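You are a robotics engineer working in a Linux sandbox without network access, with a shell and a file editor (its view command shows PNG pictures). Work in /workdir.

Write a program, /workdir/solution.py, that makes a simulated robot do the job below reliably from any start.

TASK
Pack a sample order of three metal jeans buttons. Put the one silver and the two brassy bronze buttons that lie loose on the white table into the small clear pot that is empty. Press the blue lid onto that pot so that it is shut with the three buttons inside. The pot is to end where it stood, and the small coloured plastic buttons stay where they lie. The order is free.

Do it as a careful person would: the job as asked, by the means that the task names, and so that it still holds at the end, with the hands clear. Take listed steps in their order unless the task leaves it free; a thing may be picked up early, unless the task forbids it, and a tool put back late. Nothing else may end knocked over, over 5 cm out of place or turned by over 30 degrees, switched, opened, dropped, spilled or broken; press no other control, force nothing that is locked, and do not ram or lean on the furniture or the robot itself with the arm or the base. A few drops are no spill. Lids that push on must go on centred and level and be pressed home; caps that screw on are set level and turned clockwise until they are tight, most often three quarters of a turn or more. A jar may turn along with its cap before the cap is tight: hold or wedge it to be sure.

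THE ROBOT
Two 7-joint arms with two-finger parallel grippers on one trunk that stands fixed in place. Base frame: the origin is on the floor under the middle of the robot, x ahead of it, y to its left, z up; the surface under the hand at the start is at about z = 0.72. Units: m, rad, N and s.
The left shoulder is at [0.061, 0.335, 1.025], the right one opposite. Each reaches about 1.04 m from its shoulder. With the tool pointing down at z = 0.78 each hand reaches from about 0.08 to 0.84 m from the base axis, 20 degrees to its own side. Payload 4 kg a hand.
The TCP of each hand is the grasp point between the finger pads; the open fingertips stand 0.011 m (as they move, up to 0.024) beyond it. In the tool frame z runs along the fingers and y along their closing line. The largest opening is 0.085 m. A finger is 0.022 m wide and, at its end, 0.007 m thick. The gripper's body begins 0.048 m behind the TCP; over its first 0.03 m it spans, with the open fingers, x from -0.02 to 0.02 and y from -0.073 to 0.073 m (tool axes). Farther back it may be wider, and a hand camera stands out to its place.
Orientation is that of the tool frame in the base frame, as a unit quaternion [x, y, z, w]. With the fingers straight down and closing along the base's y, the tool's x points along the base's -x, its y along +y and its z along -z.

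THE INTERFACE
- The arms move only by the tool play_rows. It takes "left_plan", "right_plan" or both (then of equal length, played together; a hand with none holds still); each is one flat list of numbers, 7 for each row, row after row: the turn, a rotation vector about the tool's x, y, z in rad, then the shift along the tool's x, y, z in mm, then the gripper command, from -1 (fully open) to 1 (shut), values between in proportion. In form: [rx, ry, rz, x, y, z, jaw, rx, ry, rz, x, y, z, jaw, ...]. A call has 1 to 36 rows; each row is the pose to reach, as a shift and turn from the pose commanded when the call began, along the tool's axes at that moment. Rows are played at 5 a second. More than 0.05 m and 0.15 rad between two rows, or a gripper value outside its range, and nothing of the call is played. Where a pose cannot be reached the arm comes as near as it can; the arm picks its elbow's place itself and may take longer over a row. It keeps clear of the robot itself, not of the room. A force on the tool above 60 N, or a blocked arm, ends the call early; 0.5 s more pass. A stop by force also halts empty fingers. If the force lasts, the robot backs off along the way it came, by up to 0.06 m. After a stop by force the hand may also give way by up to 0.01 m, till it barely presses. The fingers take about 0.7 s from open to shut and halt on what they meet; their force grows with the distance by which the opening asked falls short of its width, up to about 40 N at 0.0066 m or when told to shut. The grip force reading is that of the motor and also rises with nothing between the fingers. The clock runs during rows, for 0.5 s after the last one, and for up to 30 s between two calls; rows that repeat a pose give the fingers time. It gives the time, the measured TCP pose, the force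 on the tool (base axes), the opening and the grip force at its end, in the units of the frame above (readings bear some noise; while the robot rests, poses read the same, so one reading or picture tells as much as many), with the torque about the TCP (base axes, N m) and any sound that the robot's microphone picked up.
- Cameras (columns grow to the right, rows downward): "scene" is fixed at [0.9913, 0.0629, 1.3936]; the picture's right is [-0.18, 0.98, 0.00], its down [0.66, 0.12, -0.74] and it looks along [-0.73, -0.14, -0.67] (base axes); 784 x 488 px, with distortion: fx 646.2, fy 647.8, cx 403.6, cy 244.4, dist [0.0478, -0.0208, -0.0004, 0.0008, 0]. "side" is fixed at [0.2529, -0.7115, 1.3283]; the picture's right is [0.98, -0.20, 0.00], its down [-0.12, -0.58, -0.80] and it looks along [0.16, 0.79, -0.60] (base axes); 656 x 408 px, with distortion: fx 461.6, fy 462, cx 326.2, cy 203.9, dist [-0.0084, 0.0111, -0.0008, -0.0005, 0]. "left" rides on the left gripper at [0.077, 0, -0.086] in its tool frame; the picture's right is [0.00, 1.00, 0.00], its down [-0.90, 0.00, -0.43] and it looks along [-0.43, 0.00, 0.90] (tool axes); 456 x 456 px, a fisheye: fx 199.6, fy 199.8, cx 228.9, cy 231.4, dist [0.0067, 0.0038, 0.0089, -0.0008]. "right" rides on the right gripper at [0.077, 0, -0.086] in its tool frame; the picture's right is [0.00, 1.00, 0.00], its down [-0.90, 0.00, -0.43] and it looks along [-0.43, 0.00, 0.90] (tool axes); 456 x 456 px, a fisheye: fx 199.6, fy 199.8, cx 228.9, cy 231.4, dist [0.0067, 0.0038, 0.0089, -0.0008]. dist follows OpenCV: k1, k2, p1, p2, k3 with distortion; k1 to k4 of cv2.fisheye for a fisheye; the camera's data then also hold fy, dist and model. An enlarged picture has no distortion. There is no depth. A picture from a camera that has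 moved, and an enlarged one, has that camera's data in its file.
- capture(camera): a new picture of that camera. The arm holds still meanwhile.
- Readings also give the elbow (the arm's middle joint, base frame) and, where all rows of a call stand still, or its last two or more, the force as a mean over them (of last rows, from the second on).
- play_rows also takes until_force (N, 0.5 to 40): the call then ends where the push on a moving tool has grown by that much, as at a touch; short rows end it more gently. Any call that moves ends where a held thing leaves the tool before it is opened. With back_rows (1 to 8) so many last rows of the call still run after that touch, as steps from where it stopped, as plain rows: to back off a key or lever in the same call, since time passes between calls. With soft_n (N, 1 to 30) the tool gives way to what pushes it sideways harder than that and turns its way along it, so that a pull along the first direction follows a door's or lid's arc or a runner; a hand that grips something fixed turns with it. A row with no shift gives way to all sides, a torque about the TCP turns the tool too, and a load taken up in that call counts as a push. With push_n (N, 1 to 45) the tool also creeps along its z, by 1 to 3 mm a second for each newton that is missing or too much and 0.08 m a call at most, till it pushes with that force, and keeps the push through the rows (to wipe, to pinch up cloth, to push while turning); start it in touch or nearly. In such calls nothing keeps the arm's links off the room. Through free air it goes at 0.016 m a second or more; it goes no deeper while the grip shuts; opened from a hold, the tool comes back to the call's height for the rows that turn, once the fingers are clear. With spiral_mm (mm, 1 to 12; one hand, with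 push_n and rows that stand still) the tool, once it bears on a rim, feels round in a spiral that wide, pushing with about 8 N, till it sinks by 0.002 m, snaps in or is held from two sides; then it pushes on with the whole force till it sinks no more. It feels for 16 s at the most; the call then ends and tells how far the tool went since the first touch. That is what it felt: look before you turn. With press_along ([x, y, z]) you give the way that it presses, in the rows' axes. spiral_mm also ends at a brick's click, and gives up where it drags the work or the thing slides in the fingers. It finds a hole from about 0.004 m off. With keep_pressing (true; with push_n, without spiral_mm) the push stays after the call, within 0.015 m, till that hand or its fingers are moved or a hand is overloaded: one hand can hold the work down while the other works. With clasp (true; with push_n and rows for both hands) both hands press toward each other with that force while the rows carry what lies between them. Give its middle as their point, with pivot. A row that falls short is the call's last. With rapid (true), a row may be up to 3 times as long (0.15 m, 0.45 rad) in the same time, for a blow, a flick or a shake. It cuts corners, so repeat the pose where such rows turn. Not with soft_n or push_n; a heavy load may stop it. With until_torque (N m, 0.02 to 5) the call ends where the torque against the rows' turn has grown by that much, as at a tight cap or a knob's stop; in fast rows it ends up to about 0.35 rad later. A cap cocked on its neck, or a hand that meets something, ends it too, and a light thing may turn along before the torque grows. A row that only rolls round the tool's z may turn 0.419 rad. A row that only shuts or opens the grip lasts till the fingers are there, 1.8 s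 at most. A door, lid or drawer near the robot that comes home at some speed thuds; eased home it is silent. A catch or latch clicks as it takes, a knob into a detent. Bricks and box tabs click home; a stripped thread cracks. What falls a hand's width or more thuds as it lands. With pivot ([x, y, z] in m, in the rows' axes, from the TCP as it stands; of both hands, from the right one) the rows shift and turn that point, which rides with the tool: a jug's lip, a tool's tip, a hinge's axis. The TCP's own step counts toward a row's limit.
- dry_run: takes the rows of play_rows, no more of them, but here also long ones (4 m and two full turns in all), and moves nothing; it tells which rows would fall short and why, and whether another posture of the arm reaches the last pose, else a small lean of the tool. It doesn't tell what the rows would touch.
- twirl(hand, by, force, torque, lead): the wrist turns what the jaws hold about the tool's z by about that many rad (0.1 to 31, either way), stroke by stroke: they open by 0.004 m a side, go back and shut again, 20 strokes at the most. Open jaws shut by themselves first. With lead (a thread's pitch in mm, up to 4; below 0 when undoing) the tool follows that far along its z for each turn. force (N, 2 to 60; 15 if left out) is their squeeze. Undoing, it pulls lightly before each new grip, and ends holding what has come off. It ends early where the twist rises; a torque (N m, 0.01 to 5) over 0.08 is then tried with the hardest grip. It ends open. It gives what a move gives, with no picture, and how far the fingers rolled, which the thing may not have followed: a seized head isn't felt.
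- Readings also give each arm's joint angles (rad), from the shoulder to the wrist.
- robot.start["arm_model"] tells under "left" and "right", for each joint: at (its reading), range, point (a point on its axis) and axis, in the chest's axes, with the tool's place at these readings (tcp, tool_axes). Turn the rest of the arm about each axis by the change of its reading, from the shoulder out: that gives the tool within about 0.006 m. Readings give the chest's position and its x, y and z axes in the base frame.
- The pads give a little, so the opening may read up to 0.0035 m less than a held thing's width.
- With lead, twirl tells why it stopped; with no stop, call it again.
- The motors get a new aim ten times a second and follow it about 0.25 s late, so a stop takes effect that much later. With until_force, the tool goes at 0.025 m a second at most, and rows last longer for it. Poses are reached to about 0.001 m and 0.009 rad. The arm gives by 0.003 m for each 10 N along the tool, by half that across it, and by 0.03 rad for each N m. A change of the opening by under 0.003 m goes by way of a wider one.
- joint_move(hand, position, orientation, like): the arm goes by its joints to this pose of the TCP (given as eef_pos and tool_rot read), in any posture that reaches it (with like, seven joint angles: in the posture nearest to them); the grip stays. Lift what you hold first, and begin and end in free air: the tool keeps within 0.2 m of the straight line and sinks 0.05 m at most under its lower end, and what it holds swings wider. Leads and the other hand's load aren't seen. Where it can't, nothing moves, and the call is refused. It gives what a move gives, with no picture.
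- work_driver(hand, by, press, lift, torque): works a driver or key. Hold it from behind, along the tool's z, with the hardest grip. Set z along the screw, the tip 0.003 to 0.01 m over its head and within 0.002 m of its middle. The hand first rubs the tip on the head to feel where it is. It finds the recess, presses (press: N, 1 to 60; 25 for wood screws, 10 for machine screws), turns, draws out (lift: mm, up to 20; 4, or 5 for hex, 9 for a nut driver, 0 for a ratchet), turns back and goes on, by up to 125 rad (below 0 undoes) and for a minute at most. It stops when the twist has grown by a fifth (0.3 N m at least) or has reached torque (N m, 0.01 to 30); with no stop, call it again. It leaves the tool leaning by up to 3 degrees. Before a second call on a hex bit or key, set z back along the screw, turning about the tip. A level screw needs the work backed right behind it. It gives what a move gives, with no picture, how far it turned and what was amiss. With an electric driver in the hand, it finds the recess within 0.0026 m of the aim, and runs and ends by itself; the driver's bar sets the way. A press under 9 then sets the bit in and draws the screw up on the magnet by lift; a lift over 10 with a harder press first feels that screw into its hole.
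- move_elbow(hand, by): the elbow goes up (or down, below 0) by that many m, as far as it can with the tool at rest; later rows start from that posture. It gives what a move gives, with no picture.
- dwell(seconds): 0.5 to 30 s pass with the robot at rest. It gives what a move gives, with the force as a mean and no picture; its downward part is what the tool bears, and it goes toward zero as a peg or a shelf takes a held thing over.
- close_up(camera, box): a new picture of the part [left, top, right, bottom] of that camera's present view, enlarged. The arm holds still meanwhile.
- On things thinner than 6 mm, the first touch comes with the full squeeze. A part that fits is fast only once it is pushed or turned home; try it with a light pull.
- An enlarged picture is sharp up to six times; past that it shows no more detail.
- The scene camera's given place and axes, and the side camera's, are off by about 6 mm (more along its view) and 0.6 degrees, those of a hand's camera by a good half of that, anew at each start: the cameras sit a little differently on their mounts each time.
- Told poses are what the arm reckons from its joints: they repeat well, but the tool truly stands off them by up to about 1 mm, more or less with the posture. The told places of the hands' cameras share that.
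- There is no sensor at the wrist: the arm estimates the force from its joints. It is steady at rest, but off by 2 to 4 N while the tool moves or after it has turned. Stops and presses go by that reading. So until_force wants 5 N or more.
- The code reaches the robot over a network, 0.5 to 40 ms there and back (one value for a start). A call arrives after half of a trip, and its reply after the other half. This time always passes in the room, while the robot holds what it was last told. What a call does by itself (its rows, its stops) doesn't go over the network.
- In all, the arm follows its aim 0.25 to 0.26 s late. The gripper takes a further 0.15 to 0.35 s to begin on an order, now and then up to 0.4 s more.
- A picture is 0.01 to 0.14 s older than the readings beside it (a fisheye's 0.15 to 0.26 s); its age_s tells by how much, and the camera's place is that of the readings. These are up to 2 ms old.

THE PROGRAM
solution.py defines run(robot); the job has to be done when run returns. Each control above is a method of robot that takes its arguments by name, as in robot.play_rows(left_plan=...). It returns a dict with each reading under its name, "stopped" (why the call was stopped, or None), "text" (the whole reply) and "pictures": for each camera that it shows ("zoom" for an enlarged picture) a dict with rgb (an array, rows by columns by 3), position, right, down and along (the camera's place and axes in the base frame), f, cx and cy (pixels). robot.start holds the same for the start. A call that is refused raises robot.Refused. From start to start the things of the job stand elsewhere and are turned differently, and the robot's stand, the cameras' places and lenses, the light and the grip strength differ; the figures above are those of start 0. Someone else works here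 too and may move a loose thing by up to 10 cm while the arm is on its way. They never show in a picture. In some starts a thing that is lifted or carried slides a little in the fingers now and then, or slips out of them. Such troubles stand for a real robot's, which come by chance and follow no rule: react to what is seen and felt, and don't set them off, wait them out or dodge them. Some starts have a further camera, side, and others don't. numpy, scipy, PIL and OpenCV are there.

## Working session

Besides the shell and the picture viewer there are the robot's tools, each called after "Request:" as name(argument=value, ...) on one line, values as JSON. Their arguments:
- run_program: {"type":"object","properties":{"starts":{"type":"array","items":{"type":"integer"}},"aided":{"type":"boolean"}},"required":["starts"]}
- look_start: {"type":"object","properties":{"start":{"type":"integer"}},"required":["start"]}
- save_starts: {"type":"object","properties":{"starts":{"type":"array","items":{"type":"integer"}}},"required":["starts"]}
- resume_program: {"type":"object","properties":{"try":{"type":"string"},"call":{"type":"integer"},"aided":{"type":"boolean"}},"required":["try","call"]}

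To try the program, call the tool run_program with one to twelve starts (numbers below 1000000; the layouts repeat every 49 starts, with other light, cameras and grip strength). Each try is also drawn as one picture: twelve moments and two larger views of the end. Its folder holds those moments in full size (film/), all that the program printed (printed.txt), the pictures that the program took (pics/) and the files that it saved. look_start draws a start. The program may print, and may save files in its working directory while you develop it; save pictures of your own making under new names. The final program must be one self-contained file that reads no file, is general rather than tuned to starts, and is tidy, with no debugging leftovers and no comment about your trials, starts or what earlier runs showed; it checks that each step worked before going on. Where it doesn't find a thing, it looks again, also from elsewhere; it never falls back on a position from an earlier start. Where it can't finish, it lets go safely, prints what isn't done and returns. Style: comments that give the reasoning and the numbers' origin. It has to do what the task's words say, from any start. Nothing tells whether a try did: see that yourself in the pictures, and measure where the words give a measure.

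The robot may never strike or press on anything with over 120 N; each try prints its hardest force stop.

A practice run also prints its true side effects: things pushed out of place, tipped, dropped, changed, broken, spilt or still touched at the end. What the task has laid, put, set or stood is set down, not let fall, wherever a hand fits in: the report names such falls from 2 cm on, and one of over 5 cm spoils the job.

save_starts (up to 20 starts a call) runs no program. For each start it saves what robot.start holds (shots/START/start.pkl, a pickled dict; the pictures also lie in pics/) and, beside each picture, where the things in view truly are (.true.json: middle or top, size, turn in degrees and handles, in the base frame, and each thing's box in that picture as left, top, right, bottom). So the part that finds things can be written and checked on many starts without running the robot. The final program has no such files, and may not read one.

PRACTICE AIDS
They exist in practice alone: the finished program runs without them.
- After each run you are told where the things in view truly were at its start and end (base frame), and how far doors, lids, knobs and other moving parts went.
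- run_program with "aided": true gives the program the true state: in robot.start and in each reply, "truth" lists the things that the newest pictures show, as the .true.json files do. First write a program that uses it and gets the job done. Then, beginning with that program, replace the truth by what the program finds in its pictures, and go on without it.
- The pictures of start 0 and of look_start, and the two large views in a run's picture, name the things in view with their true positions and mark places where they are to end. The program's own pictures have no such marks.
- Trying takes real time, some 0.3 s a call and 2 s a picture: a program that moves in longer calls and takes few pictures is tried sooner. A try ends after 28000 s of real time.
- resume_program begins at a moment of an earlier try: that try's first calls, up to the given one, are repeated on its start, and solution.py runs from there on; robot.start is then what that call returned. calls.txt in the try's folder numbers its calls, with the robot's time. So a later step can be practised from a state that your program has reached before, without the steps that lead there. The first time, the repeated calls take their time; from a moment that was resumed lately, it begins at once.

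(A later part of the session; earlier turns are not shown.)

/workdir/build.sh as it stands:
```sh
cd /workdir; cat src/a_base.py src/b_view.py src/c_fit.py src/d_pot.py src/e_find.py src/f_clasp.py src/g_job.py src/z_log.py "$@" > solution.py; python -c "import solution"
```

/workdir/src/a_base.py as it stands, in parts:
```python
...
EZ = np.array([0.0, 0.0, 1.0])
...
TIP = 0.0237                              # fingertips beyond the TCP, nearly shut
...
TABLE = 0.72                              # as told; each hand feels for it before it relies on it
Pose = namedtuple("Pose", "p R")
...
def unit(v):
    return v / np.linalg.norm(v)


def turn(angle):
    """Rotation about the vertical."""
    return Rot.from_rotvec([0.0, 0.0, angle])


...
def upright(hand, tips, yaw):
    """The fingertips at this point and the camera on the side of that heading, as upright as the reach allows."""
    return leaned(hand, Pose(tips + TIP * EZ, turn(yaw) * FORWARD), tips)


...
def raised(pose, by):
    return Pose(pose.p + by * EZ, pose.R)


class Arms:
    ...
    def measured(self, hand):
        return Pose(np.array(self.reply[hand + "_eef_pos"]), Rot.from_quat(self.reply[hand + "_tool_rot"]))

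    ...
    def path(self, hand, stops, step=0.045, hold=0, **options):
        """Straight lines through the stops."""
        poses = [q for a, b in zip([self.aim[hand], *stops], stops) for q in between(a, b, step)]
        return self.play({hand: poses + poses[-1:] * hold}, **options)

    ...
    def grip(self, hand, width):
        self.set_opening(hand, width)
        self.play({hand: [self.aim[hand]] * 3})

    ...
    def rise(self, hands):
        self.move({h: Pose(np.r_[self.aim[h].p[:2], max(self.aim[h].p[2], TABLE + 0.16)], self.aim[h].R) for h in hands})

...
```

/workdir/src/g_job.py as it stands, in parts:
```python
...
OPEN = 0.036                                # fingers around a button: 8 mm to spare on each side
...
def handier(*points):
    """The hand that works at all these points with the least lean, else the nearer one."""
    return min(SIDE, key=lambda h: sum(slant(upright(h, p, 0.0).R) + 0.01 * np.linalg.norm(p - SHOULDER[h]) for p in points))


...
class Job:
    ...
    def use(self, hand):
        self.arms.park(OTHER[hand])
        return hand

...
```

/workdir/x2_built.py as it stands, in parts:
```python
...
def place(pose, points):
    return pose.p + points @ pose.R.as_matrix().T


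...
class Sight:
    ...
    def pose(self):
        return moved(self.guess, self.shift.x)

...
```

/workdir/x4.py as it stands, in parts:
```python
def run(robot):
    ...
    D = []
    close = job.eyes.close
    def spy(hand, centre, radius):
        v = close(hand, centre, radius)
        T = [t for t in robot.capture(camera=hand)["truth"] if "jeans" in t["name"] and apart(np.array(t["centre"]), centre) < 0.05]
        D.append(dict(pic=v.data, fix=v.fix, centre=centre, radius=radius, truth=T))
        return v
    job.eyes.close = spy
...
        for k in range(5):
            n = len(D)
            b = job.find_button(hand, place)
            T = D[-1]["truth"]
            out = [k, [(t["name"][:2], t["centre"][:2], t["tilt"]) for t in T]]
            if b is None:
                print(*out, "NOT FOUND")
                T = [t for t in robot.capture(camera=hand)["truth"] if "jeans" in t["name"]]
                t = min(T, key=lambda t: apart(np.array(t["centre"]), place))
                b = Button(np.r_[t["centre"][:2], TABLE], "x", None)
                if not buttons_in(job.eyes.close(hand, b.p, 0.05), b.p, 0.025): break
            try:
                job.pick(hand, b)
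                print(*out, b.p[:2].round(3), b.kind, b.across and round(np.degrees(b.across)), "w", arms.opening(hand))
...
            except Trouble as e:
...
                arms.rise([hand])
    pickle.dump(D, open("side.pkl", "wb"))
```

Request:
run_program(starts=[6,1], aided=true)

```text
start 6: the program ran to its end; ended at 353 s after 272 calls; force stops 0; side effects: jeans button bronze is still touched; picture: runs/029_start6/film.png
truly, at the start (base frame, m): 20 mm jeans button middle [0.408, -0.013, 0.724], turned -50.0 degrees; stock pot middle [0.563, -0.105, 0.742], turned -62.0 degrees; 17 mm bronze jeans button middle [0.321, -0.144, 0.724], turned -153.0 degrees; 17 mm bronze jeans button middle [0.311, -0.355, 0.724], turned 155.0 degrees; pot lid middle [0.52, 0.1, 0.725], turned 90.0 degrees; folded cloth middle [0.587, -0.588, 0.722], its own corners [[0.712, -0.706, 0.721], [0.712, -0.463, 0.721], [0.646, -0.462, 0.722], [0.636, -0.714, 0.721]], 61% lying open; 13 mm shank button middle [0.7, -0.26, 0.723], turned 140.0 degrees; marker cap middle [0.665, 0.01, 0.73], turned 80.0 degrees; packing slip middle [0.67, 0.095, 0.72], its own corners [[0.707, 0.043, 0.72], [0.707, 0.147, 0.72], [0.633, 0.147, 0.72], [0.633, 0.043, 0.72]], 100% lying open; 14 mm shank button middle [0.79, -0.405, 0.723], turned 172.0 degrees
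truly, at the end (base frame, m): 20 mm jeans button middle [0.425, -0.036, 0.724], turned -96.0 degrees; stock pot middle [0.563, -0.105, 0.742], turned -62.0 degrees; 17 mm bronze jeans button middle [0.321, -0.144, 0.724], turned -153.0 degrees; 17 mm bronze jeans button middle [0.345, -0.295, 0.857], turned -24.0 degrees; 13 mm shank button middle [0.7, -0.26, 0.723], turned 140.0 degrees; folded cloth middle [0.587, -0.588, 0.722], its own corners [[0.712, -0.706, 0.721], [0.712, -0.463, 0.721], [0.646, -0.462, 0.722], [0.636, -0.714, 0.721]], 61% lying open
0 [('20', [0.408, -0.013], 0)] [ 0.409 -0.013] silver None w 0.0059
1 [('20', [0.423, -0.033], 0)] [ 0.424 -0.033] silver None w 0.0066
2 [('20', [0.422, -0.035], 0)] [ 0.424 -0.034] silver None w 0.0066
3 [('20', [0.422, -0.034], 0)] [ 0.423 -0.034] silver None w 0.0063
4 [('20', [0.424, -0.029], 0)] [ 0.426 -0.029] silver None w 0.0059
5 [('20', [0.423, -0.035], 0)] [ 0.425 -0.034] silver None w 0.0059
6 [('20', [0.424, -0.03], 0)] [ 0.425 -0.03 ] silver None w 0.0059
0 [('17', [0.311, -0.355], 0)] [ 0.313 -0.355] bronze None w 0.0066
0 [('17', [0.311, -0.355], 0)] Button(p=array([ 0.3126, -0.3551,  0.72  ]), kind='bronze', across=None) stopped in row 9 (right hand): the held thing left the tool; the commanded pose is now the measured one
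1 [('17', [0.321, -0.315], 0)] [ 0.322 -0.316] bronze None w 0.0066
2 [('17', [0.347, -0.296], 0)] Button(p=array([ 0.3482, -0.296 ,  0.72  ]), kind='bronze', across=None) stopped in row 3 (right hand): the held thing left the tool; the commanded pose is now the measured one
3 [('17', [0.347, -0.298], 0)] [ 0.348 -0.298] bronze None w 0.0059
3 [('17', [0.347, -0.298], 0)] Button(p=array([ 0.3484, -0.2978,  0.72  ]), kind='bronze', across=None) stopped in row 5 (right hand): the held thing left the tool; the commanded pose is now the measured one
4 [('17', [0.341, -0.298], 0)] [ 0.343 -0.298] bronze None w 0.0059
4 [('17', [0.341, -0.298], 0)] Button(p=array([ 0.343 , -0.2976,  0.72  ]), kind='bronze', across=None) stopped in row 6 (right hand): the held thing left the tool; the commanded pose is now the measured one
5 [('17', [0.331, -0.296], 0)] [ 0.333 -0.296] bronze None w 0.0059
6 [('17', [0.344, -0.295], 0)] [ 0.345 -0.295] bronze None w 0.0066
6 [('17', [0.344, -0.295], 0)] Button(p=array([ 0.3454, -0.2948,  0.72  ]), kind='bronze', across=None) a pose was out of reach

start 1: the program ran to its end; ended at 366 s after 274 calls; force stops 0; side effects: none; picture: runs/029_start1/film.png
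truly, at the start (base frame, m): 20 mm jeans button middle [0.338, -0.119, 0.724], turned -58.0 degrees; stock pot middle [0.546, -0.133, 0.742], turned -50.0 degrees; 17 mm bronze jeans button middle [0.441, 0.014, 0.724], turned -55.0 degrees; 17 mm bronze jeans button middle [0.404, -0.247, 0.724], turned -90.0 degrees; pot lid middle [0.52, 0.15, 0.725], turned 90.0 degrees; packing slip middle [0.67, 0.145, 0.72], its own corners [[0.707, 0.093, 0.72], [0.707, 0.197, 0.72], [0.633, 0.197, 0.72], [0.633, 0.093, 0.72]], 100% lying open; marker cap middle [0.665, 0.06, 0.73], turned 80.0 degrees; marker pen middle [0.714, 0.053, 0.729], turned 80.0 degrees; ink pad middle [0.8, 0.145, 0.728], turned 90.0 degrees; 20 mm bronze jeans button middle [0.787, -0.014, 0.727], turned -98.0 degrees; 13 mm shank button middle [0.7, -0.21, 0.723], turned 140.0 degrees; folded cloth middle [0.588, -0.538, 0.722], its own corners [[0.712, -0.656, 0.721], [0.712, -0.413, 0.721], [0.646, -0.412, 0.722], [0.637, -0.664, 0.721]], 61% lying open; sorting pot middle [0.805, -0.025, 0.742], turned 84.0 degrees; 20 mm bronze jeans button middle [0.787, -0.036, 0.727], turned -150.0 degrees; 20 mm bronze jeans button middle [0.805, -0.025, 0.727], turned 104.0 degrees; 20 mm bronze jeans button middle [0.823, -0.014, 0.727], turned 12.0 degrees
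truly, at the end (base frame, m): 20 mm jeans button middle [0.338, -0.119, 0.724], turned -58.0 degrees; stock pot middle [0.546, -0.133, 0.742], turned -50.0 degrees; 17 mm bronze jeans button middle [0.443, -0.018, 0.724], turned 152.0 degrees; 17 mm bronze jeans button middle [0.414, -0.222, 0.724], turned -96.0 degrees; pot lid middle [0.52, 0.15, 0.725], turned 90.0 degrees; marker cap middle [0.665, 0.06, 0.73], turned 80.0 degrees; packing slip middle [0.67, 0.145, 0.72], its own corners [[0.707, 0.093, 0.72], [0.707, 0.197, 0.72], [0.633, 0.197, 0.72], [0.633, 0.093, 0.72]], 100% lying open; marker pen middle [0.714, 0.053, 0.729], turned 80.0 degrees; 13 mm shank button middle [0.7, -0.21, 0.723], turned 140.0 degrees; 20 mm bronze jeans button middle [0.787, -0.036, 0.727], turned -150.0 degrees; 20 mm bronze jeans button middle [0.787, -0.014, 0.727], turned -98.0 degrees; sorting pot middle [0.805, -0.025, 0.742], turned 84.0 degrees; 20 mm bronze jeans button middle [0.805, -0.025, 0.727], turned 104.0 degrees; folded cloth middle [0.588, -0.538, 0.722], its own corners [[0.712, -0.656, 0.721], [0.712, -0.413, 0.721], [0.646, -0.412, 0.722], [0.637, -0.664, 0.721]], 61% lying open; 20 mm bronze jeans button middle [0.823, -0.014, 0.727], turned 12.0 degrees; big tub lid middle [0.305, -0.75, 0.725], turned 90.0 degrees
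0 [('17', [0.404, -0.247], 0)] [ 0.406 -0.248] bronze None w 0.0068
1 [('17', [0.413, -0.217], 0)] [ 0.414 -0.218] bronze None w 0.006
2 [('17', [0.413, -0.221], 0)] [ 0.414 -0.222] bronze None w 0.006
3 [('17', [0.412, -0.22], 0)] [ 0.414 -0.221] bronze None w 0.006
4 [('17', [0.412, -0.217], 0)] [ 0.414 -0.218] bronze None w 0.006
5 [('17', [0.412, -0.221], 0)] [ 0.414 -0.222] bronze None w 0.006
6 [('17', [0.414, -0.216], 0)] [ 0.416 -0.216] bronze None w 0.006
0 [('17', [0.441, 0.014], 0)] [0.441 0.013] bronze None w 0.006
1 [('17', [0.442, -0.018], 0)] [ 0.443 -0.019] bronze None w 0.006
2 [('17', [0.443, -0.02], 0)] [ 0.444 -0.022] bronze None w 0.006
3 [('17', [0.443, -0.02], 0)] [ 0.443 -0.021] bronze None w 0.006
4 [('17', [0.441, -0.019], 0)] [ 0.442 -0.02 ] bronze None w 0.006
5 [('17', [0.443, -0.018], 0)] [ 0.444 -0.019] bronze None w 0.0068
6 [('17', [0.444, -0.016], 0)] [ 0.444 -0.018] bronze None w 0.006
```

```bash
cd /workdir && python - <<'EOF'
s=open('x4.py').read()
s=s.replace("for place in job.places[:2]:","for n_, place in enumerate(job.places[:3]):")
s=s.replace("hand = job.use(handier(place)); home = np.r_[(place[:2] + job.pot.p[:2] * 0.3 - [0.03, 0]) / 1.3, TABLE]","hand = job.use('right'); home = np.array([0.53 - 0.035 * n_, -0.37 + 0.06 * n_, TABLE])")
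s=s.replace("range(7)","range(5)")
s=s.replace("lean = Rot.from_rotvec(unit(np.r_[rng.normal(size=2), 0]) * (0.6 if b.across is None else 0.1))","lean = Rot.from_rotvec([0, -1.05 if b.across is None else 0.0, 0])")
s=s.replace("pose = upright(hand, home + 0.03 * EZ, 0.0)","hh = 0.025 if b.across is None else 0.004; pose = upright(hand, home + hh * EZ, 0.0)")
s=s.replace("arms.path(hand, [Pose(home + 0.03 * EZ + lean.apply(TIP * EZ), lean * turn(rng.uniform(-0.8, 0.8)) * pose.R)])","goal = Pose(home + hh * EZ + lean.apply(TIP * EZ), turn(rng.uniform(-1.3, 1.3) * (b.across is not None)) * lean * pose.R)\n                arms.path(hand, [raised(pose, 0.02), raised(goal, 0.005), goal])")
s=s.replace("arms.grip(hand, OPEN); place = home","arms.grip(hand, OPEN); place = home; arms.rise([hand])")
s=s.replace("print(*out, b, e); place = b.p","print(*out, b.across, str(e)[:60]); place = np.r_[arms.measured(hand).p[:2], TABLE]; arms.grip(hand, OPEN)")
open('x4.py','w').write(s)
EOF
sh build.sh x4.py
```

```text
(no output)
```

Request:
run_program(starts=[17,1], aided=true)

```text
start 17: the program crashed; ended at 183 s after 121 calls; force stops 0; side effects: none; picture: runs/030_start17/film.png
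truly, at the start (base frame, m): 20 mm jeans button middle [0.275, -0.245, 0.724], turned -43.0 degrees; stock pot middle [0.522, 0.02, 0.742], turned 52.0 degrees; 17 mm bronze jeans button middle [0.366, -0.024, 0.724], turned 54.0 degrees; 17 mm bronze jeans button middle [0.361, 0.019, 0.724], turned 5.0 degrees; pot lid middle [0.52, 0.15, 0.725], turned 90.0 degrees; packing slip middle [0.67, 0.145, 0.72], its own corners [[0.707, 0.093, 0.72], [0.707, 0.197, 0.72], [0.633, 0.197, 0.72], [0.633, 0.093, 0.72]], 100% lying open; marker cap middle [0.665, 0.06, 0.73], turned 80.0 degrees; 13 mm shank button middle [0.7, -0.21, 0.723], turned 140.0 degrees; marker pen middle [0.714, 0.053, 0.729], turned 80.0 degrees; ink pad middle [0.8, 0.145, 0.728], turned 90.0 degrees; 20 mm bronze jeans button middle [0.787, -0.036, 0.727], turned -150.0 degrees
truly, at the end (base frame, m): 20 mm jeans button middle [0.275, -0.245, 0.724], turned -43.0 degrees; stock pot middle [0.522, 0.02, 0.742], turned 52.0 degrees; 17 mm bronze jeans button middle [0.534, -0.37, 0.724], turned 59.0 degrees; 17 mm bronze jeans button middle [0.361, 0.019, 0.724], turned 5.0 degrees; folded cloth middle [0.587, -0.538, 0.722], its own corners [[0.712, -0.656, 0.721], [0.712, -0.413, 0.721], [0.646, -0.412, 0.722], [0.636, -0.664, 0.721]], 61% lying open; 13 mm shank button middle [0.7, -0.21, 0.723], turned 140.0 degrees; 14 mm shank button middle [0.79, -0.355, 0.723], turned 172.0 degrees; 14 mm shank button middle [0.736, -0.556, 0.727], turned -129.0 degrees; 17 mm jeans button middle [0.73, -0.57, 0.73], turned 29.0 degrees; 14 mm shank button middle [0.725, -0.587, 0.73], turned -76.0 degrees; 14 mm shank button middle [0.738, -0.573, 0.726], turned 162.0 degrees; 14 mm shank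 button middle [0.734, -0.586, 0.728], turned 173.0 degrees; 20 mm bronze jeans button middle [0.757, -0.565, 0.728], turned -31.0 degrees; 20 mm copper jeans button middle [0.742, -0.587, 0.733], turned -21.0 degrees; 14 mm shank button middle [0.727, -0.604, 0.737], turned 13.0 degrees; 17 mm jeans button middle [0.752, -0.578, 0.729], turned -68.0 degrees
0 [('17', [0.366, -0.024], 0), ('17', [0.361, 0.019], 0)] [ 0.367 -0.025] bronze None w 0.006
0 [('17', [0.366, -0.024], 0), ('17', [0.361, 0.019], 0)] None a pose was out of reach
1 [('17', [0.535, -0.371], 0)] [ 0.536 -0.371] bronze None w 0.006
1 [('17', [0.535, -0.371], 0)] None a pose was out of reach
2 [('17', [0.536, -0.37], 0)] [ 0.537 -0.371] bronze None w 0.006
2 [('17', [0.536, -0.37], 0)] None a pose was out of reach
Traceback (most recent call last):
  File "solution.py", line 1348, in run
    arms.path(hand, [raised(pose, 0.02), raised(goal, 0.005), goal])
    ~~~~~~~~~^^^^^^^^^^^^^^^^^^^^^^^^^^^^^^^^^^^^^^^^^^^^^^^^^^^^^^^
  File "solution.py", line 173, in path
    return self.play({hand: poses + poses[-1:] * hold}, **options)
           ~~~~~~~~~^^^^^^^^^^^^^^^^^^^^^^^^^^^^^^^^^^^^^^^^^^^^^^
  File "solution.py", line 160, in play
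    raise Trouble(stopped or "a pose was out of reach")
<run_path>.Trouble: a pose was out of reach

During handling of the above exception, another exception occurred:

Traceback (most recent call last):
  File "solution.py", line 1352, in run
    arms.rise([hand])
    ~~~~~~~~~^^^^^^^^
  File "solution.py", line 206, in rise
    self.move({h: Pose(np.r_[self.aim[h].p[:2], max(self.aim[h].p[2], TABLE + 0.16)], self.aim[h].R) for h in hands})
    ~~~~~~~~~^^^^^^^^^^^^^^^^^^^^^^^^^^^^^^^^^^^^^^^^^^^^^^^^^^^^^^^^^^^^^^^^^^^^^^^^^^^^^^^^^^^^^^^^^^^^^^^^^^^^^^^^
  File "solution.py", line 168, in move
    return self.play({h: poses + [poses[-1]] * (count - len(poses)) for h, poses in plans.items()}, **options)
           ~~~~~~~~~^^^^^^^^^^^^^^^^^^^^^^^^^^^^^^^^^^^^^^^^^^^^^^^^^^^^^^^^^^^^^^^^^^^^^^^^^^^^^^^^^^^^^^^^^^
  File "solution.py", line 160, in play
    raise Trouble(stopped or "a pose was out of reach")
<run_path>.Trouble: a pose was out of reach

start 1: the program crashed; ended at 175 s after 121 calls; force stops 0; side effects: none; picture: runs/030_start1/film.png
truly, at the start (base frame, m): 20 mm jeans button middle [0.338, -0.119, 0.724], turned -58.0 degrees; stock pot middle [0.546, -0.133, 0.742], turned -50.0 degrees; 17 mm bronze jeans button middle [0.441, 0.014, 0.724], turned -55.0 degrees; 17 mm bronze jeans button middle [0.404, -0.247, 0.724], turned -90.0 degrees; pot lid middle [0.52, 0.15, 0.725], turned 90.0 degrees; packing slip middle [0.67, 0.145, 0.72], its own corners [[0.707, 0.093, 0.72], [0.707, 0.197, 0.72], [0.633, 0.197, 0.72], [0.633, 0.093, 0.72]], 100% lying open; marker cap middle [0.665, 0.06, 0.73], turned 80.0 degrees; marker pen middle [0.714, 0.053, 0.729], turned 80.0 degrees; ink pad middle [0.8, 0.145, 0.728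], turned 90.0 degrees; 20 mm bronze jeans button middle [0.787, -0.014, 0.727], turned -98.0 degrees; 13 mm shank button middle [0.7, -0.21, 0.723], turned 140.0 degrees; folded cloth middle [0.588, -0.538, 0.722], its own corners [[0.712, -0.656, 0.721], [0.712, -0.413, 0.721], [0.646, -0.412, 0.722], [0.637, -0.664, 0.721]], 61% lying open; sorting pot middle [0.805, -0.025, 0.742], turned 84.0 degrees; 20 mm bronze jeans button middle [0.787, -0.036, 0.727], turned -150.0 degrees; 20 mm bronze jeans button middle [0.805, -0.025, 0.727], turned 104.0 degrees; 20 mm bronze jeans button middle [0.823, -0.014, 0.727], turned 12.0 degrees
truly, at the end (base frame, m): 20 mm jeans button middle [0.338, -0.119, 0.724], turned -58.0 degrees; stock pot middle [0.546, -0.133, 0.742], turned -50.0 degrees; 17 mm bronze jeans button middle [0.441, 0.014, 0.724], turned -55.0 degrees; 17 mm bronze jeans button middle [0.532, -0.369, 0.724], turned -106.0 degrees; folded cloth middle [0.588, -0.538, 0.722], its own corners [[0.712, -0.656, 0.721], [0.712, -0.413, 0.721], [0.646, -0.412, 0.722], [0.637, -0.664, 0.721]], 61% lying open; 13 mm shank button middle [0.7, -0.21, 0.723], turned 140.0 degrees; 14 mm shank button middle [0.79, -0.354, 0.723], turned 172.0 degrees; 14 mm shank button middle [0.736, -0.556, 0.727], turned -129.0 degrees; 17 mm jeans button middle [0.73, -0.569, 0.73], turned 29.0 degrees; 14 mm shank button middle [0.725, -0.587, 0.73], turned -75.0 degrees; 20 mm bronze jeans button middle [0.757, -0.564, 0.728], turned -31.0 degrees; 20 mm copper jeans button middle [0.743, -0.587, 0.733], turned -21.0 degrees; 14 mm shank button middle [0.727, -0.604, 0.737], turned 13.0 degrees; 17 mm jeans button middle [0.752, -0.577, 0.729], turned -68.0 degrees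; 14 mm shank button middle [0.733, -0.602, 0.731], turned -169.0 degrees; 14 mm shank button middle [0.741, -0.599, 0.735], turned 102.0 degrees
0 [('17', [0.404, -0.247], 0)] [ 0.406 -0.248] bronze None w 0.0068
0 [('17', [0.404, -0.247], 0)] None a pose was out of reach
1 [('17', [0.531, -0.369], 0)] [ 0.533 -0.37 ] bronze None w 0.0068
1 [('17', [0.531, -0.369], 0)] None a pose was out of reach
2 [('17', [0.53, -0.369], 0)] [ 0.532 -0.369] bronze None w 0.0068
2 [('17', [0.53, -0.369], 0)] None a pose was out of reach
Traceback (most recent call last):
  File "solution.py", line 1348, in run
    arms.path(hand, [raised(pose, 0.02), raised(goal, 0.005), goal])
    ~~~~~~~~~^^^^^^^^^^^^^^^^^^^^^^^^^^^^^^^^^^^^^^^^^^^^^^^^^^^^^^^
  File "solution.py", line 173, in path
    return self.play({hand: poses + poses[-1:] * hold}, **options)
           ~~~~~~~~~^^^^^^^^^^^^^^^^^^^^^^^^^^^^^^^^^^^^^^^^^^^^^^
  File "solution.py", line 160, in play
    raise Trouble(stopped or "a pose was out of reach")
<run_path>.Trouble: a pose was out of reach

During handling of the above exception, another exception occurred:

Traceback (most recent call last):
  File "solution.py", line 1352, in run
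    arms.rise([hand])
    ~~~~~~~~~^^^^^^^^
  File "solution.py", line 206, in rise
    self.move({h: Pose(np.r_[self.aim[h].p[:2], max(self.aim[h].p[2], TABLE + 0.16)], self.aim[h].R) for h in hands})
    ~~~~~~~~~^^^^^^^^^^^^^^^^^^^^^^^^^^^^^^^^^^^^^^^^^^^^^^^^^^^^^^^^^^^^^^^^^^^^^^^^^^^^^^^^^^^^^^^^^^^^^^^^^^^^^^^^
  File "solution.py", line 168, in move
    return self.play({h: poses + [poses[-1]] * (count - len(poses)) for h, poses in plans.items()}, **options)
           ~~~~~~~~~^^^^^^^^^^^^^^^^^^^^^^^^^^^^^^^^^^^^^^^^^^^^^^^^^^^^^^^^^^^^^^^^^^^^^^^^^^^^^^^^^^^^^^^^^^
  File "solution.py", line 160, in play
    raise Trouble(stopped or "a pose was out of reach")
<run_path>.Trouble: a pose was out of reach
```

```bash
cd /workdir; ls; wc -l src/*; cat build.sh
```

```text
best_026.py
build.sh
cal.pkl
devlib.py
dv.py
e1.py
e2.py
e3.py
e4.py
e5.py
e6.py
e7.py
e8.py
mont.py
pics
reach.py
runs
shots
showd.py
solution.py
src
start0
summ.py
t1.py
t2.py
t3.py
t4.py
t5.py
t6.py
t6b.out
t6b.py
t7.py
t8.py
t9.py
v
x1.py
x2.py
x2_built.py
x3.py
x4.py
  226 src/a_base.py
   94 src/b_view.py
  134 src/c_fit.py
   41 src/d_pot.py
  195 src/e_find.py
  101 src/f_clasp.py
  513 src/g_job.py
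    7 src/z_log.py
 1311 total
cd /workdir; cat src/a_base.py src/b_view.py src/c_fit.py src/d_pot.py src/e_find.py src/f_clasp.py src/g_job.py src/z_log.py "$@" > solution.py; python -c "import solution"
```

```bash
cd /workdir; cat src/a_base.py src/b_view.py
```

```text
"""Pack three metal jeans buttons into the empty clear pot and press the blue lid onto it."""
import copy
import itertools
from collections import Counter, namedtuple
from contextlib import suppress
from functools import partial

import cv2
import numpy as np
from scipy import ndimage, optimize
from scipy.spatial.transform import Rotation as Rot

# ---------------------------------------------------------------- the robot (m, rad)
EZ = np.array([0.0, 0.0, 1.0])
SIDE = {"left": 1, "right": -1}
OTHER = {"left": "right", "right": "left"}
SHOULDER = {h: np.array([0.061, 0.335 * s, 1.025]) for h, s in SIDE.items()}
WRIST = np.array([0.0, 0.0, -0.31])       # wrist centre in the tool frame (arm model)
REACH = (0.25, 0.695)                     # shoulder to wrist; the elbow's stops are at 0.235 and 0.735
CAMERA = np.array([0.077, 0.0, -0.086])   # hand camera in the tool frame
CAMERA_AXES = np.array([[0.0, -0.903, -0.43], [1.0, 0.0, 0.0], [0.0, -0.43, 0.903]])  # right, down, along
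MAX_OPENING = 0.085
TIP = 0.0237                              # fingertips beyond the TCP, nearly shut
TIP_HALF = (0.011, 0.0042)                # half width and half thickness of the shut fingers' end
# Fingers down and camera away from the robot: the last joint is then near the middle of its range.
FORWARD = Rot.from_quat([1.0, 0.0, 0.0, 0.0])
POSTURE = [0.0, 0.4, -0.3, 1.5, 0.1, 1.3, -0.3]      # elbow up; the readings are mirrored, so it serves both arms
PARK = {h: np.array([0.36, 0.44 * s, 0.98]) for h, s in SIDE.items()}

# ---------------------------------------------------------------- the things (m)
TABLE = 0.72                              # as told; each hand feels for it before it relies on it

Pose = namedtuple("Pose", "p R")


class Trouble(Exception):
    """A step did not work out; the caller may look again and retry."""


def unit(v):
    return v / np.linalg.norm(v)


def turn(angle):
    """Rotation about the vertical."""
    return Rot.from_rotvec([0.0, 0.0, angle])


def quarter(angle):
    """The same heading of a square, within 45 degrees of zero."""
    return (angle + np.pi / 4) % (np.pi / 2) - np.pi / 4


def heading(R):
    x = R.apply([1.0, 0.0, 0.0])
    return np.arctan2(x[1], x[0])


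def chain(a, b):
    """Pose b, given in the frame a, in a's parent frame."""
    return Pose(a.p + a.R.apply(b.p), a.R * b.R)


def inverse(a):
    return Pose(-a.R.inv().apply(a.p), a.R.inv())


def between(a, b, step, step_turn=0.12):
    """Poses from a (left out) to b, no farther apart than the steps; they start and end gently."""
    rotvec = (a.R.inv() * b.R).as_rotvec()
    n = max(np.linalg.norm(b.p - a.p) / step, np.linalg.norm(rotvec) / step_turn)
    n = max(1, int(np.ceil(n * 1.25)))
    s = np.arange(1, n + 1) / n
    s = s - 0.25 * np.sin(2 * np.pi * s) / (2 * np.pi)     # steepest in the middle, by the 1.25 above
    return [Pose(a.p + (b.p - a.p) * k, a.R * Rot.from_rotvec(rotvec * k)) for k in s]


def stretch(hand, pose):
    """Distance from the shoulder to the wrist centre at this pose of the tool."""
    return np.linalg.norm(pose.p + pose.R.apply(WRIST) - SHOULDER[hand])


def leaned(hand, pose, pivot):
    """The pose, leaned about the pivot toward the shoulder or away from it by just as much as the reach needs."""
    axis = unit(np.cross(EZ, SHOULDER[hand] - pivot)) * (1 if stretch(hand, pose) > REACH[0] else -1)
    for degrees in range(46):
        lean = Rot.from_rotvec(axis * np.radians(degrees))
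        result = Pose(pivot + lean.apply(pose.p - pivot), lean * pose.R)
        if REACH[0] <= stretch(hand, result) <= REACH[1]:
            break
    return result


def upright(hand, tips, yaw):
    """The fingertips at this point and the camera on the side of that heading, as upright as the reach allows."""
    return leaned(hand, Pose(tips + TIP * EZ, turn(yaw) * FORWARD), tips)


def slant(R):
    """The angle between a frame's z and the vertical."""
    return np.arccos(min(1.0, abs(R.apply(EZ)[2])))


def bearing(hand, point):
    """The heading from the shoulder to a point. A hand that faces this way leans about its closing line."""
    return np.arctan2(*(point - SHOULDER[hand])[1::-1])


def raised(pose, by):
    return Pose(pose.p + by * EZ, pose.R)


class Arms:
    """Moves in base coordinates. Rows count from the commanded pose, so that pose is kept here."""

    def __init__(self, robot):
        self.robot = robot
        self.reply = robot.start
        self.aim = {h: self.measured(h) for h in SIDE}
        self.jaw = {h: -1.0 for h in SIDE}
        self.sounds = []

    def measured(self, hand):
        return Pose(np.array(self.reply[hand + "_eef_pos"]), Rot.from_quat(self.reply[hand + "_tool_rot"]))

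    def force(self, hand):
        return np.array(self.reply[hand + "_contact_force"])

    def opening(self, hand):
        return self.reply[hand + "_opening"]

    def set_opening(self, hand, width):
        """The opening that the next rows ask for."""
        self.jaw[hand] = float(np.clip(1 - 2 * width / MAX_OPENING, -1, 1))

    def rows(self, plans):
        args = {}
        for hand, poses in plans.items():
            back = inverse(self.aim[hand])
            steps = [chain(back, pose) for pose in poses]
            args[hand + "_plan"] = [float(x) for s in steps for x in (*s.R.as_rotvec(), *s.p * 1000, self.jaw[hand])]
        return args

    def reachable(self, plans):
        return "fall short" not in self.robot.dry_run(**self.rows(plans))["text"]

    def play(self, plans, **options):
        """Plays poses for one hand or both. Returns True if an asked-for touch ended the call."""
        count = len(next(iter(plans.values())))
        for first in range(0, count, 36):
            part = {h: poses[first:first + 36] for h, poses in plans.items()}
            self.reply = self.robot.play_rows(**self.rows(part), **options)
            if self.reply.get("heard"):
                self.sounds.append(str(self.reply["heard"]))
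            stopped = self.reply["stopped"]
            if stopped or "out of reach" in self.reply["text"]:
                self.aim.update({h: self.measured(h) for h in part})
                if stopped and "as was asked" in stopped:
                    return True
                raise Trouble(stopped or "a pose was out of reach")
            self.aim.update({h: poses[-1] for h, poses in part.items()})
        return False

    def move(self, targets, step=0.045, hold=0, **options):
        """Straight lines to the targets (by hand), then `hold` rows at rest."""
        plans = {h: between(self.aim[h], pose, step) for h, pose in targets.items()}
        count = max(len(poses) for poses in plans.values()) + hold
        return self.play({h: poses + [poses[-1]] * (count - len(poses)) for h, poses in plans.items()}, **options)

    def path(self, hand, stops, step=0.045, hold=0, **options):
        """Straight lines through the stops."""
        poses = [q for a, b in zip([self.aim[hand], *stops], stops) for q in between(a, b, step)]
        return self.play({hand: poses + poses[-1:] * hold}, **options)

    def travel(self, hand, pose, hold=0):
        """To a pose by way of a height where the fingers clear everything on the table (0.09 m tall at most)."""
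        start = self.aim[hand]
        if np.linalg.norm((pose.p - start.p)[:2]) < 0.02 and (start.R.inv() * pose.R).magnitude() < 0.3:
            self.path(hand, [pose], hold=hold)
            return
        up, over = (raised(p, max(0.0, TABLE + 0.14 - p.p[2])) for p in (start, pose))
        if self.reachable({hand: [up, *between(up, over, 0.15, 0.6)]}):
            self.path(hand, [up, over, pose], hold=hold)
        else:                               # the straight line passes too near the shoulder
            self.rise([hand])
            self.swing(hand, raised(over, 0.04))
            self.path(hand, [pose], hold=hold)

    def grip(self, hand, width):
        self.set_opening(hand, width)
        self.play({hand: [self.aim[hand]] * 3})

    def take_stock(self, hand):
        """At rest in free air: counts the next moves from the measured pose, which cancels what the arm falls short by."""
        self.aim[hand] = Pose(self.measured(hand).p, self.aim[hand].R)

    def feel(self, hand, pose, force=6.0):
        """Down to a pose where the fingers should touch, and up to 0.01 m beyond it, since the arm gives.

        Returns how far above the pose they touched, or None. Rows of 1 mm keep the overshoot to 3 N."""
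        touched = (self.path(hand, [raised(pose, 0.003)], step=0.006, until_force=force + 2)
                   or self.path(hand, [raised(pose, -0.01)], step=0.001, until_force=force))
        return self.measured(hand).p[2] - pose.p[2] if touched else None

    def rise(self, hands):
        self.move({h: Pose(np.r_[self.aim[h].p[:2], max(self.aim[h].p[2], TABLE + 0.16)], self.aim[h].R) for h in hands})

    def swing(self, hand, pose):
        """By the joints, into the standard posture. This also makes the kept aim exact again."""
        try:
            self.reply = self.robot.joint_move(hand=hand, position=pose.p.tolist(),
                                               orientation=pose.R.as_quat().tolist(), like=POSTURE)
        except self.robot.Refused:
            self.path(hand, [pose])
            return
        arrived = np.linalg.norm(self.measured(hand).p - pose.p) < 0.003
        self.aim[hand] = pose if arrived else self.measured(hand)
        if not arrived:
            raise Trouble(self.reply["stopped"] or "the arm did not arrive")

    def park(self, hand):
        """Out of the other arm's way."""
        if np.linalg.norm(self.aim[hand].p - PARK[hand]) > 1e-6:
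            if self.aim[hand].p[2] < TABLE + 0.16:
                self.rise([hand])
            self.swing(hand, Pose(PARK[hand], FORWARD))


# ---------------------------------------------------------------- pictures
class View:
    """A picture with its camera. `fix` is the camera's mounting error: a turn and a shift in its own axes."""

    def __init__(self, picture, fix=None):
        self.rgb = np.asarray(picture["rgb"])[:, :, :3].astype(np.float32)
        self.data = picture
        self.fix = np.zeros(6) if fix is None else fix

    def frame(self, fix=None):
        fix = self.fix if fix is None else fix
        axes = np.column_stack([self.data[k] for k in ("right", "down", "along")])
        return self.data["position"] + axes @ fix[3:], axes @ Rot.from_rotvec(fix[:3]).as_matrix()

    def project(self, points, fix=None):
        position, axes = self.frame(fix)
        return pixels(self.data, (np.asarray(points) - position) @ axes)

    def sample(self, uv, image=None):
        """Colours at pixel positions; NaN outside the picture."""
        image = self.rgb if image is None else image
        grid = uv.reshape(-1, uv.shape[-2], 2).astype(np.float32)
        values = cv2.remap(image, grid[..., 0], grid[..., 1], cv2.INTER_LINEAR,
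                           borderMode=cv2.BORDER_CONSTANT, borderValue=(np.nan,) * 4)
        return values.reshape(uv.shape[:-1] + image.shape[2:])


def pixels(camera, local):
    """Pixel positions of points given in the camera's axes, by OpenCV's lens models."""
    x, y, z = np.moveaxis(local, -1, 0)
    if camera.get("model") == "fisheye":
        r = np.hypot(x, y) + 1e-12
        theta = np.arctan2(r, z)
        scale = theta * np.polyval(np.r_[np.asarray(camera["dist"])[::-1], 1.0], theta ** 2) / r
        x, y = x * scale, y * scale
    else:
        z = np.maximum(z, 1e-4)
        x, y = x / z, y / z
        if camera.get("dist") is not None:
            k1, k2, p1, p2, k3 = camera["dist"]
            r2 = np.minimum(x * x + y * y, 1.5)        # the polynomial holds only inside the picture
            k = 1 + r2 * (k1 + r2 * (k2 + r2 * k3))
            x, y = x * k + 2 * p1 * x * y + p2 * (r2 + 2 * x * x), y * k + p1 * (r2 + 2 * y * y) + 2 * p2 * x * y
    return np.stack([camera["cx"] + camera["f"] * x, camera["cy"] + camera.get("fy", camera["f"]) * y], -1)


def viewpoint(hand, target, distance, yaw=0.0, lean=(0.0, 0.0)):
    """A pose whose camera sees the target from that distance, in the part of the picture that the fingers leave free.

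    The optical axis is 25 degrees off the tool's z; a ray 13 degrees off it passes well above the fingertips."""
    R = Rot.from_rotvec([*lean, 0.0]) * turn(yaw) * FORWARD
    ray = np.array([-np.sin(np.radians(13)), 0.0, np.cos(np.radians(13))])
    return leaned(hand, Pose(target - R.apply(CAMERA + distance * ray), R), target)


class Eyes:
    """Takes pictures."""

    def __init__(self, arms):
        self.arms = arms
        self.fix = {h: np.zeros(6) for h in SIDE}

    def view(self, hand, picture):
        # Placed by the tool's reading, so that what the camera finds and where the fingers go err alike.
        tool = self.arms.measured(hand)
        return View({**picture, "position": tool.p + tool.R.apply(CAMERA)}, self.fix[hand])

    def wide(self, hand):
        return self.view(hand, self.arms.robot.capture(camera=hand)["pictures"][hand])

    def fixed(self):
        """New pictures from the cameras in the room."""
        names = [name for name in self.arms.robot.start["pictures"] if name not in SIDE]
        return [View(self.arms.robot.capture(camera=name)["pictures"][name]) for name in names]

    def close(self, hand, centre, radius):
        """An enlarged picture of the level disc of that radius around the centre."""
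        lens, tool = self.arms.robot.start["pictures"][hand], self.arms.measured(hand)
        angles = np.linspace(0, 2 * np.pi, 24)
        ring = centre + radius * np.column_stack([np.cos(angles), np.sin(angles), 0 * angles])
        uv = pixels(lens, (tool.R.inv().apply(ring - tool.p) - CAMERA) @ CAMERA_AXES)
        height, width = np.shape(lens["rgb"])[:2]
        # Farther out than 0.12 of the picture from its edge, an undistorted crop would be mostly periphery.
        low = np.clip(uv.min(0), (0.12 * width, 0.12 * height), (0.8 * width, 0.8 * height))
        high = np.clip(uv.max(0), low + 24, (0.88 * width, 0.88 * height))
        reply = self.arms.robot.close_up(camera=hand, box=[int(v) for v in (*low, *high)])
        return self.view(hand, reply["pictures"]["zoom"])

    def look_from(self, hand, pose, centre, radius):
        # Two rows at rest: the arm follows 0.25 s late, and the picture is up to 0.26 s old.
        self.arms.travel(hand, pose, hold=2)
        return self.close(hand, centre, radius)
```

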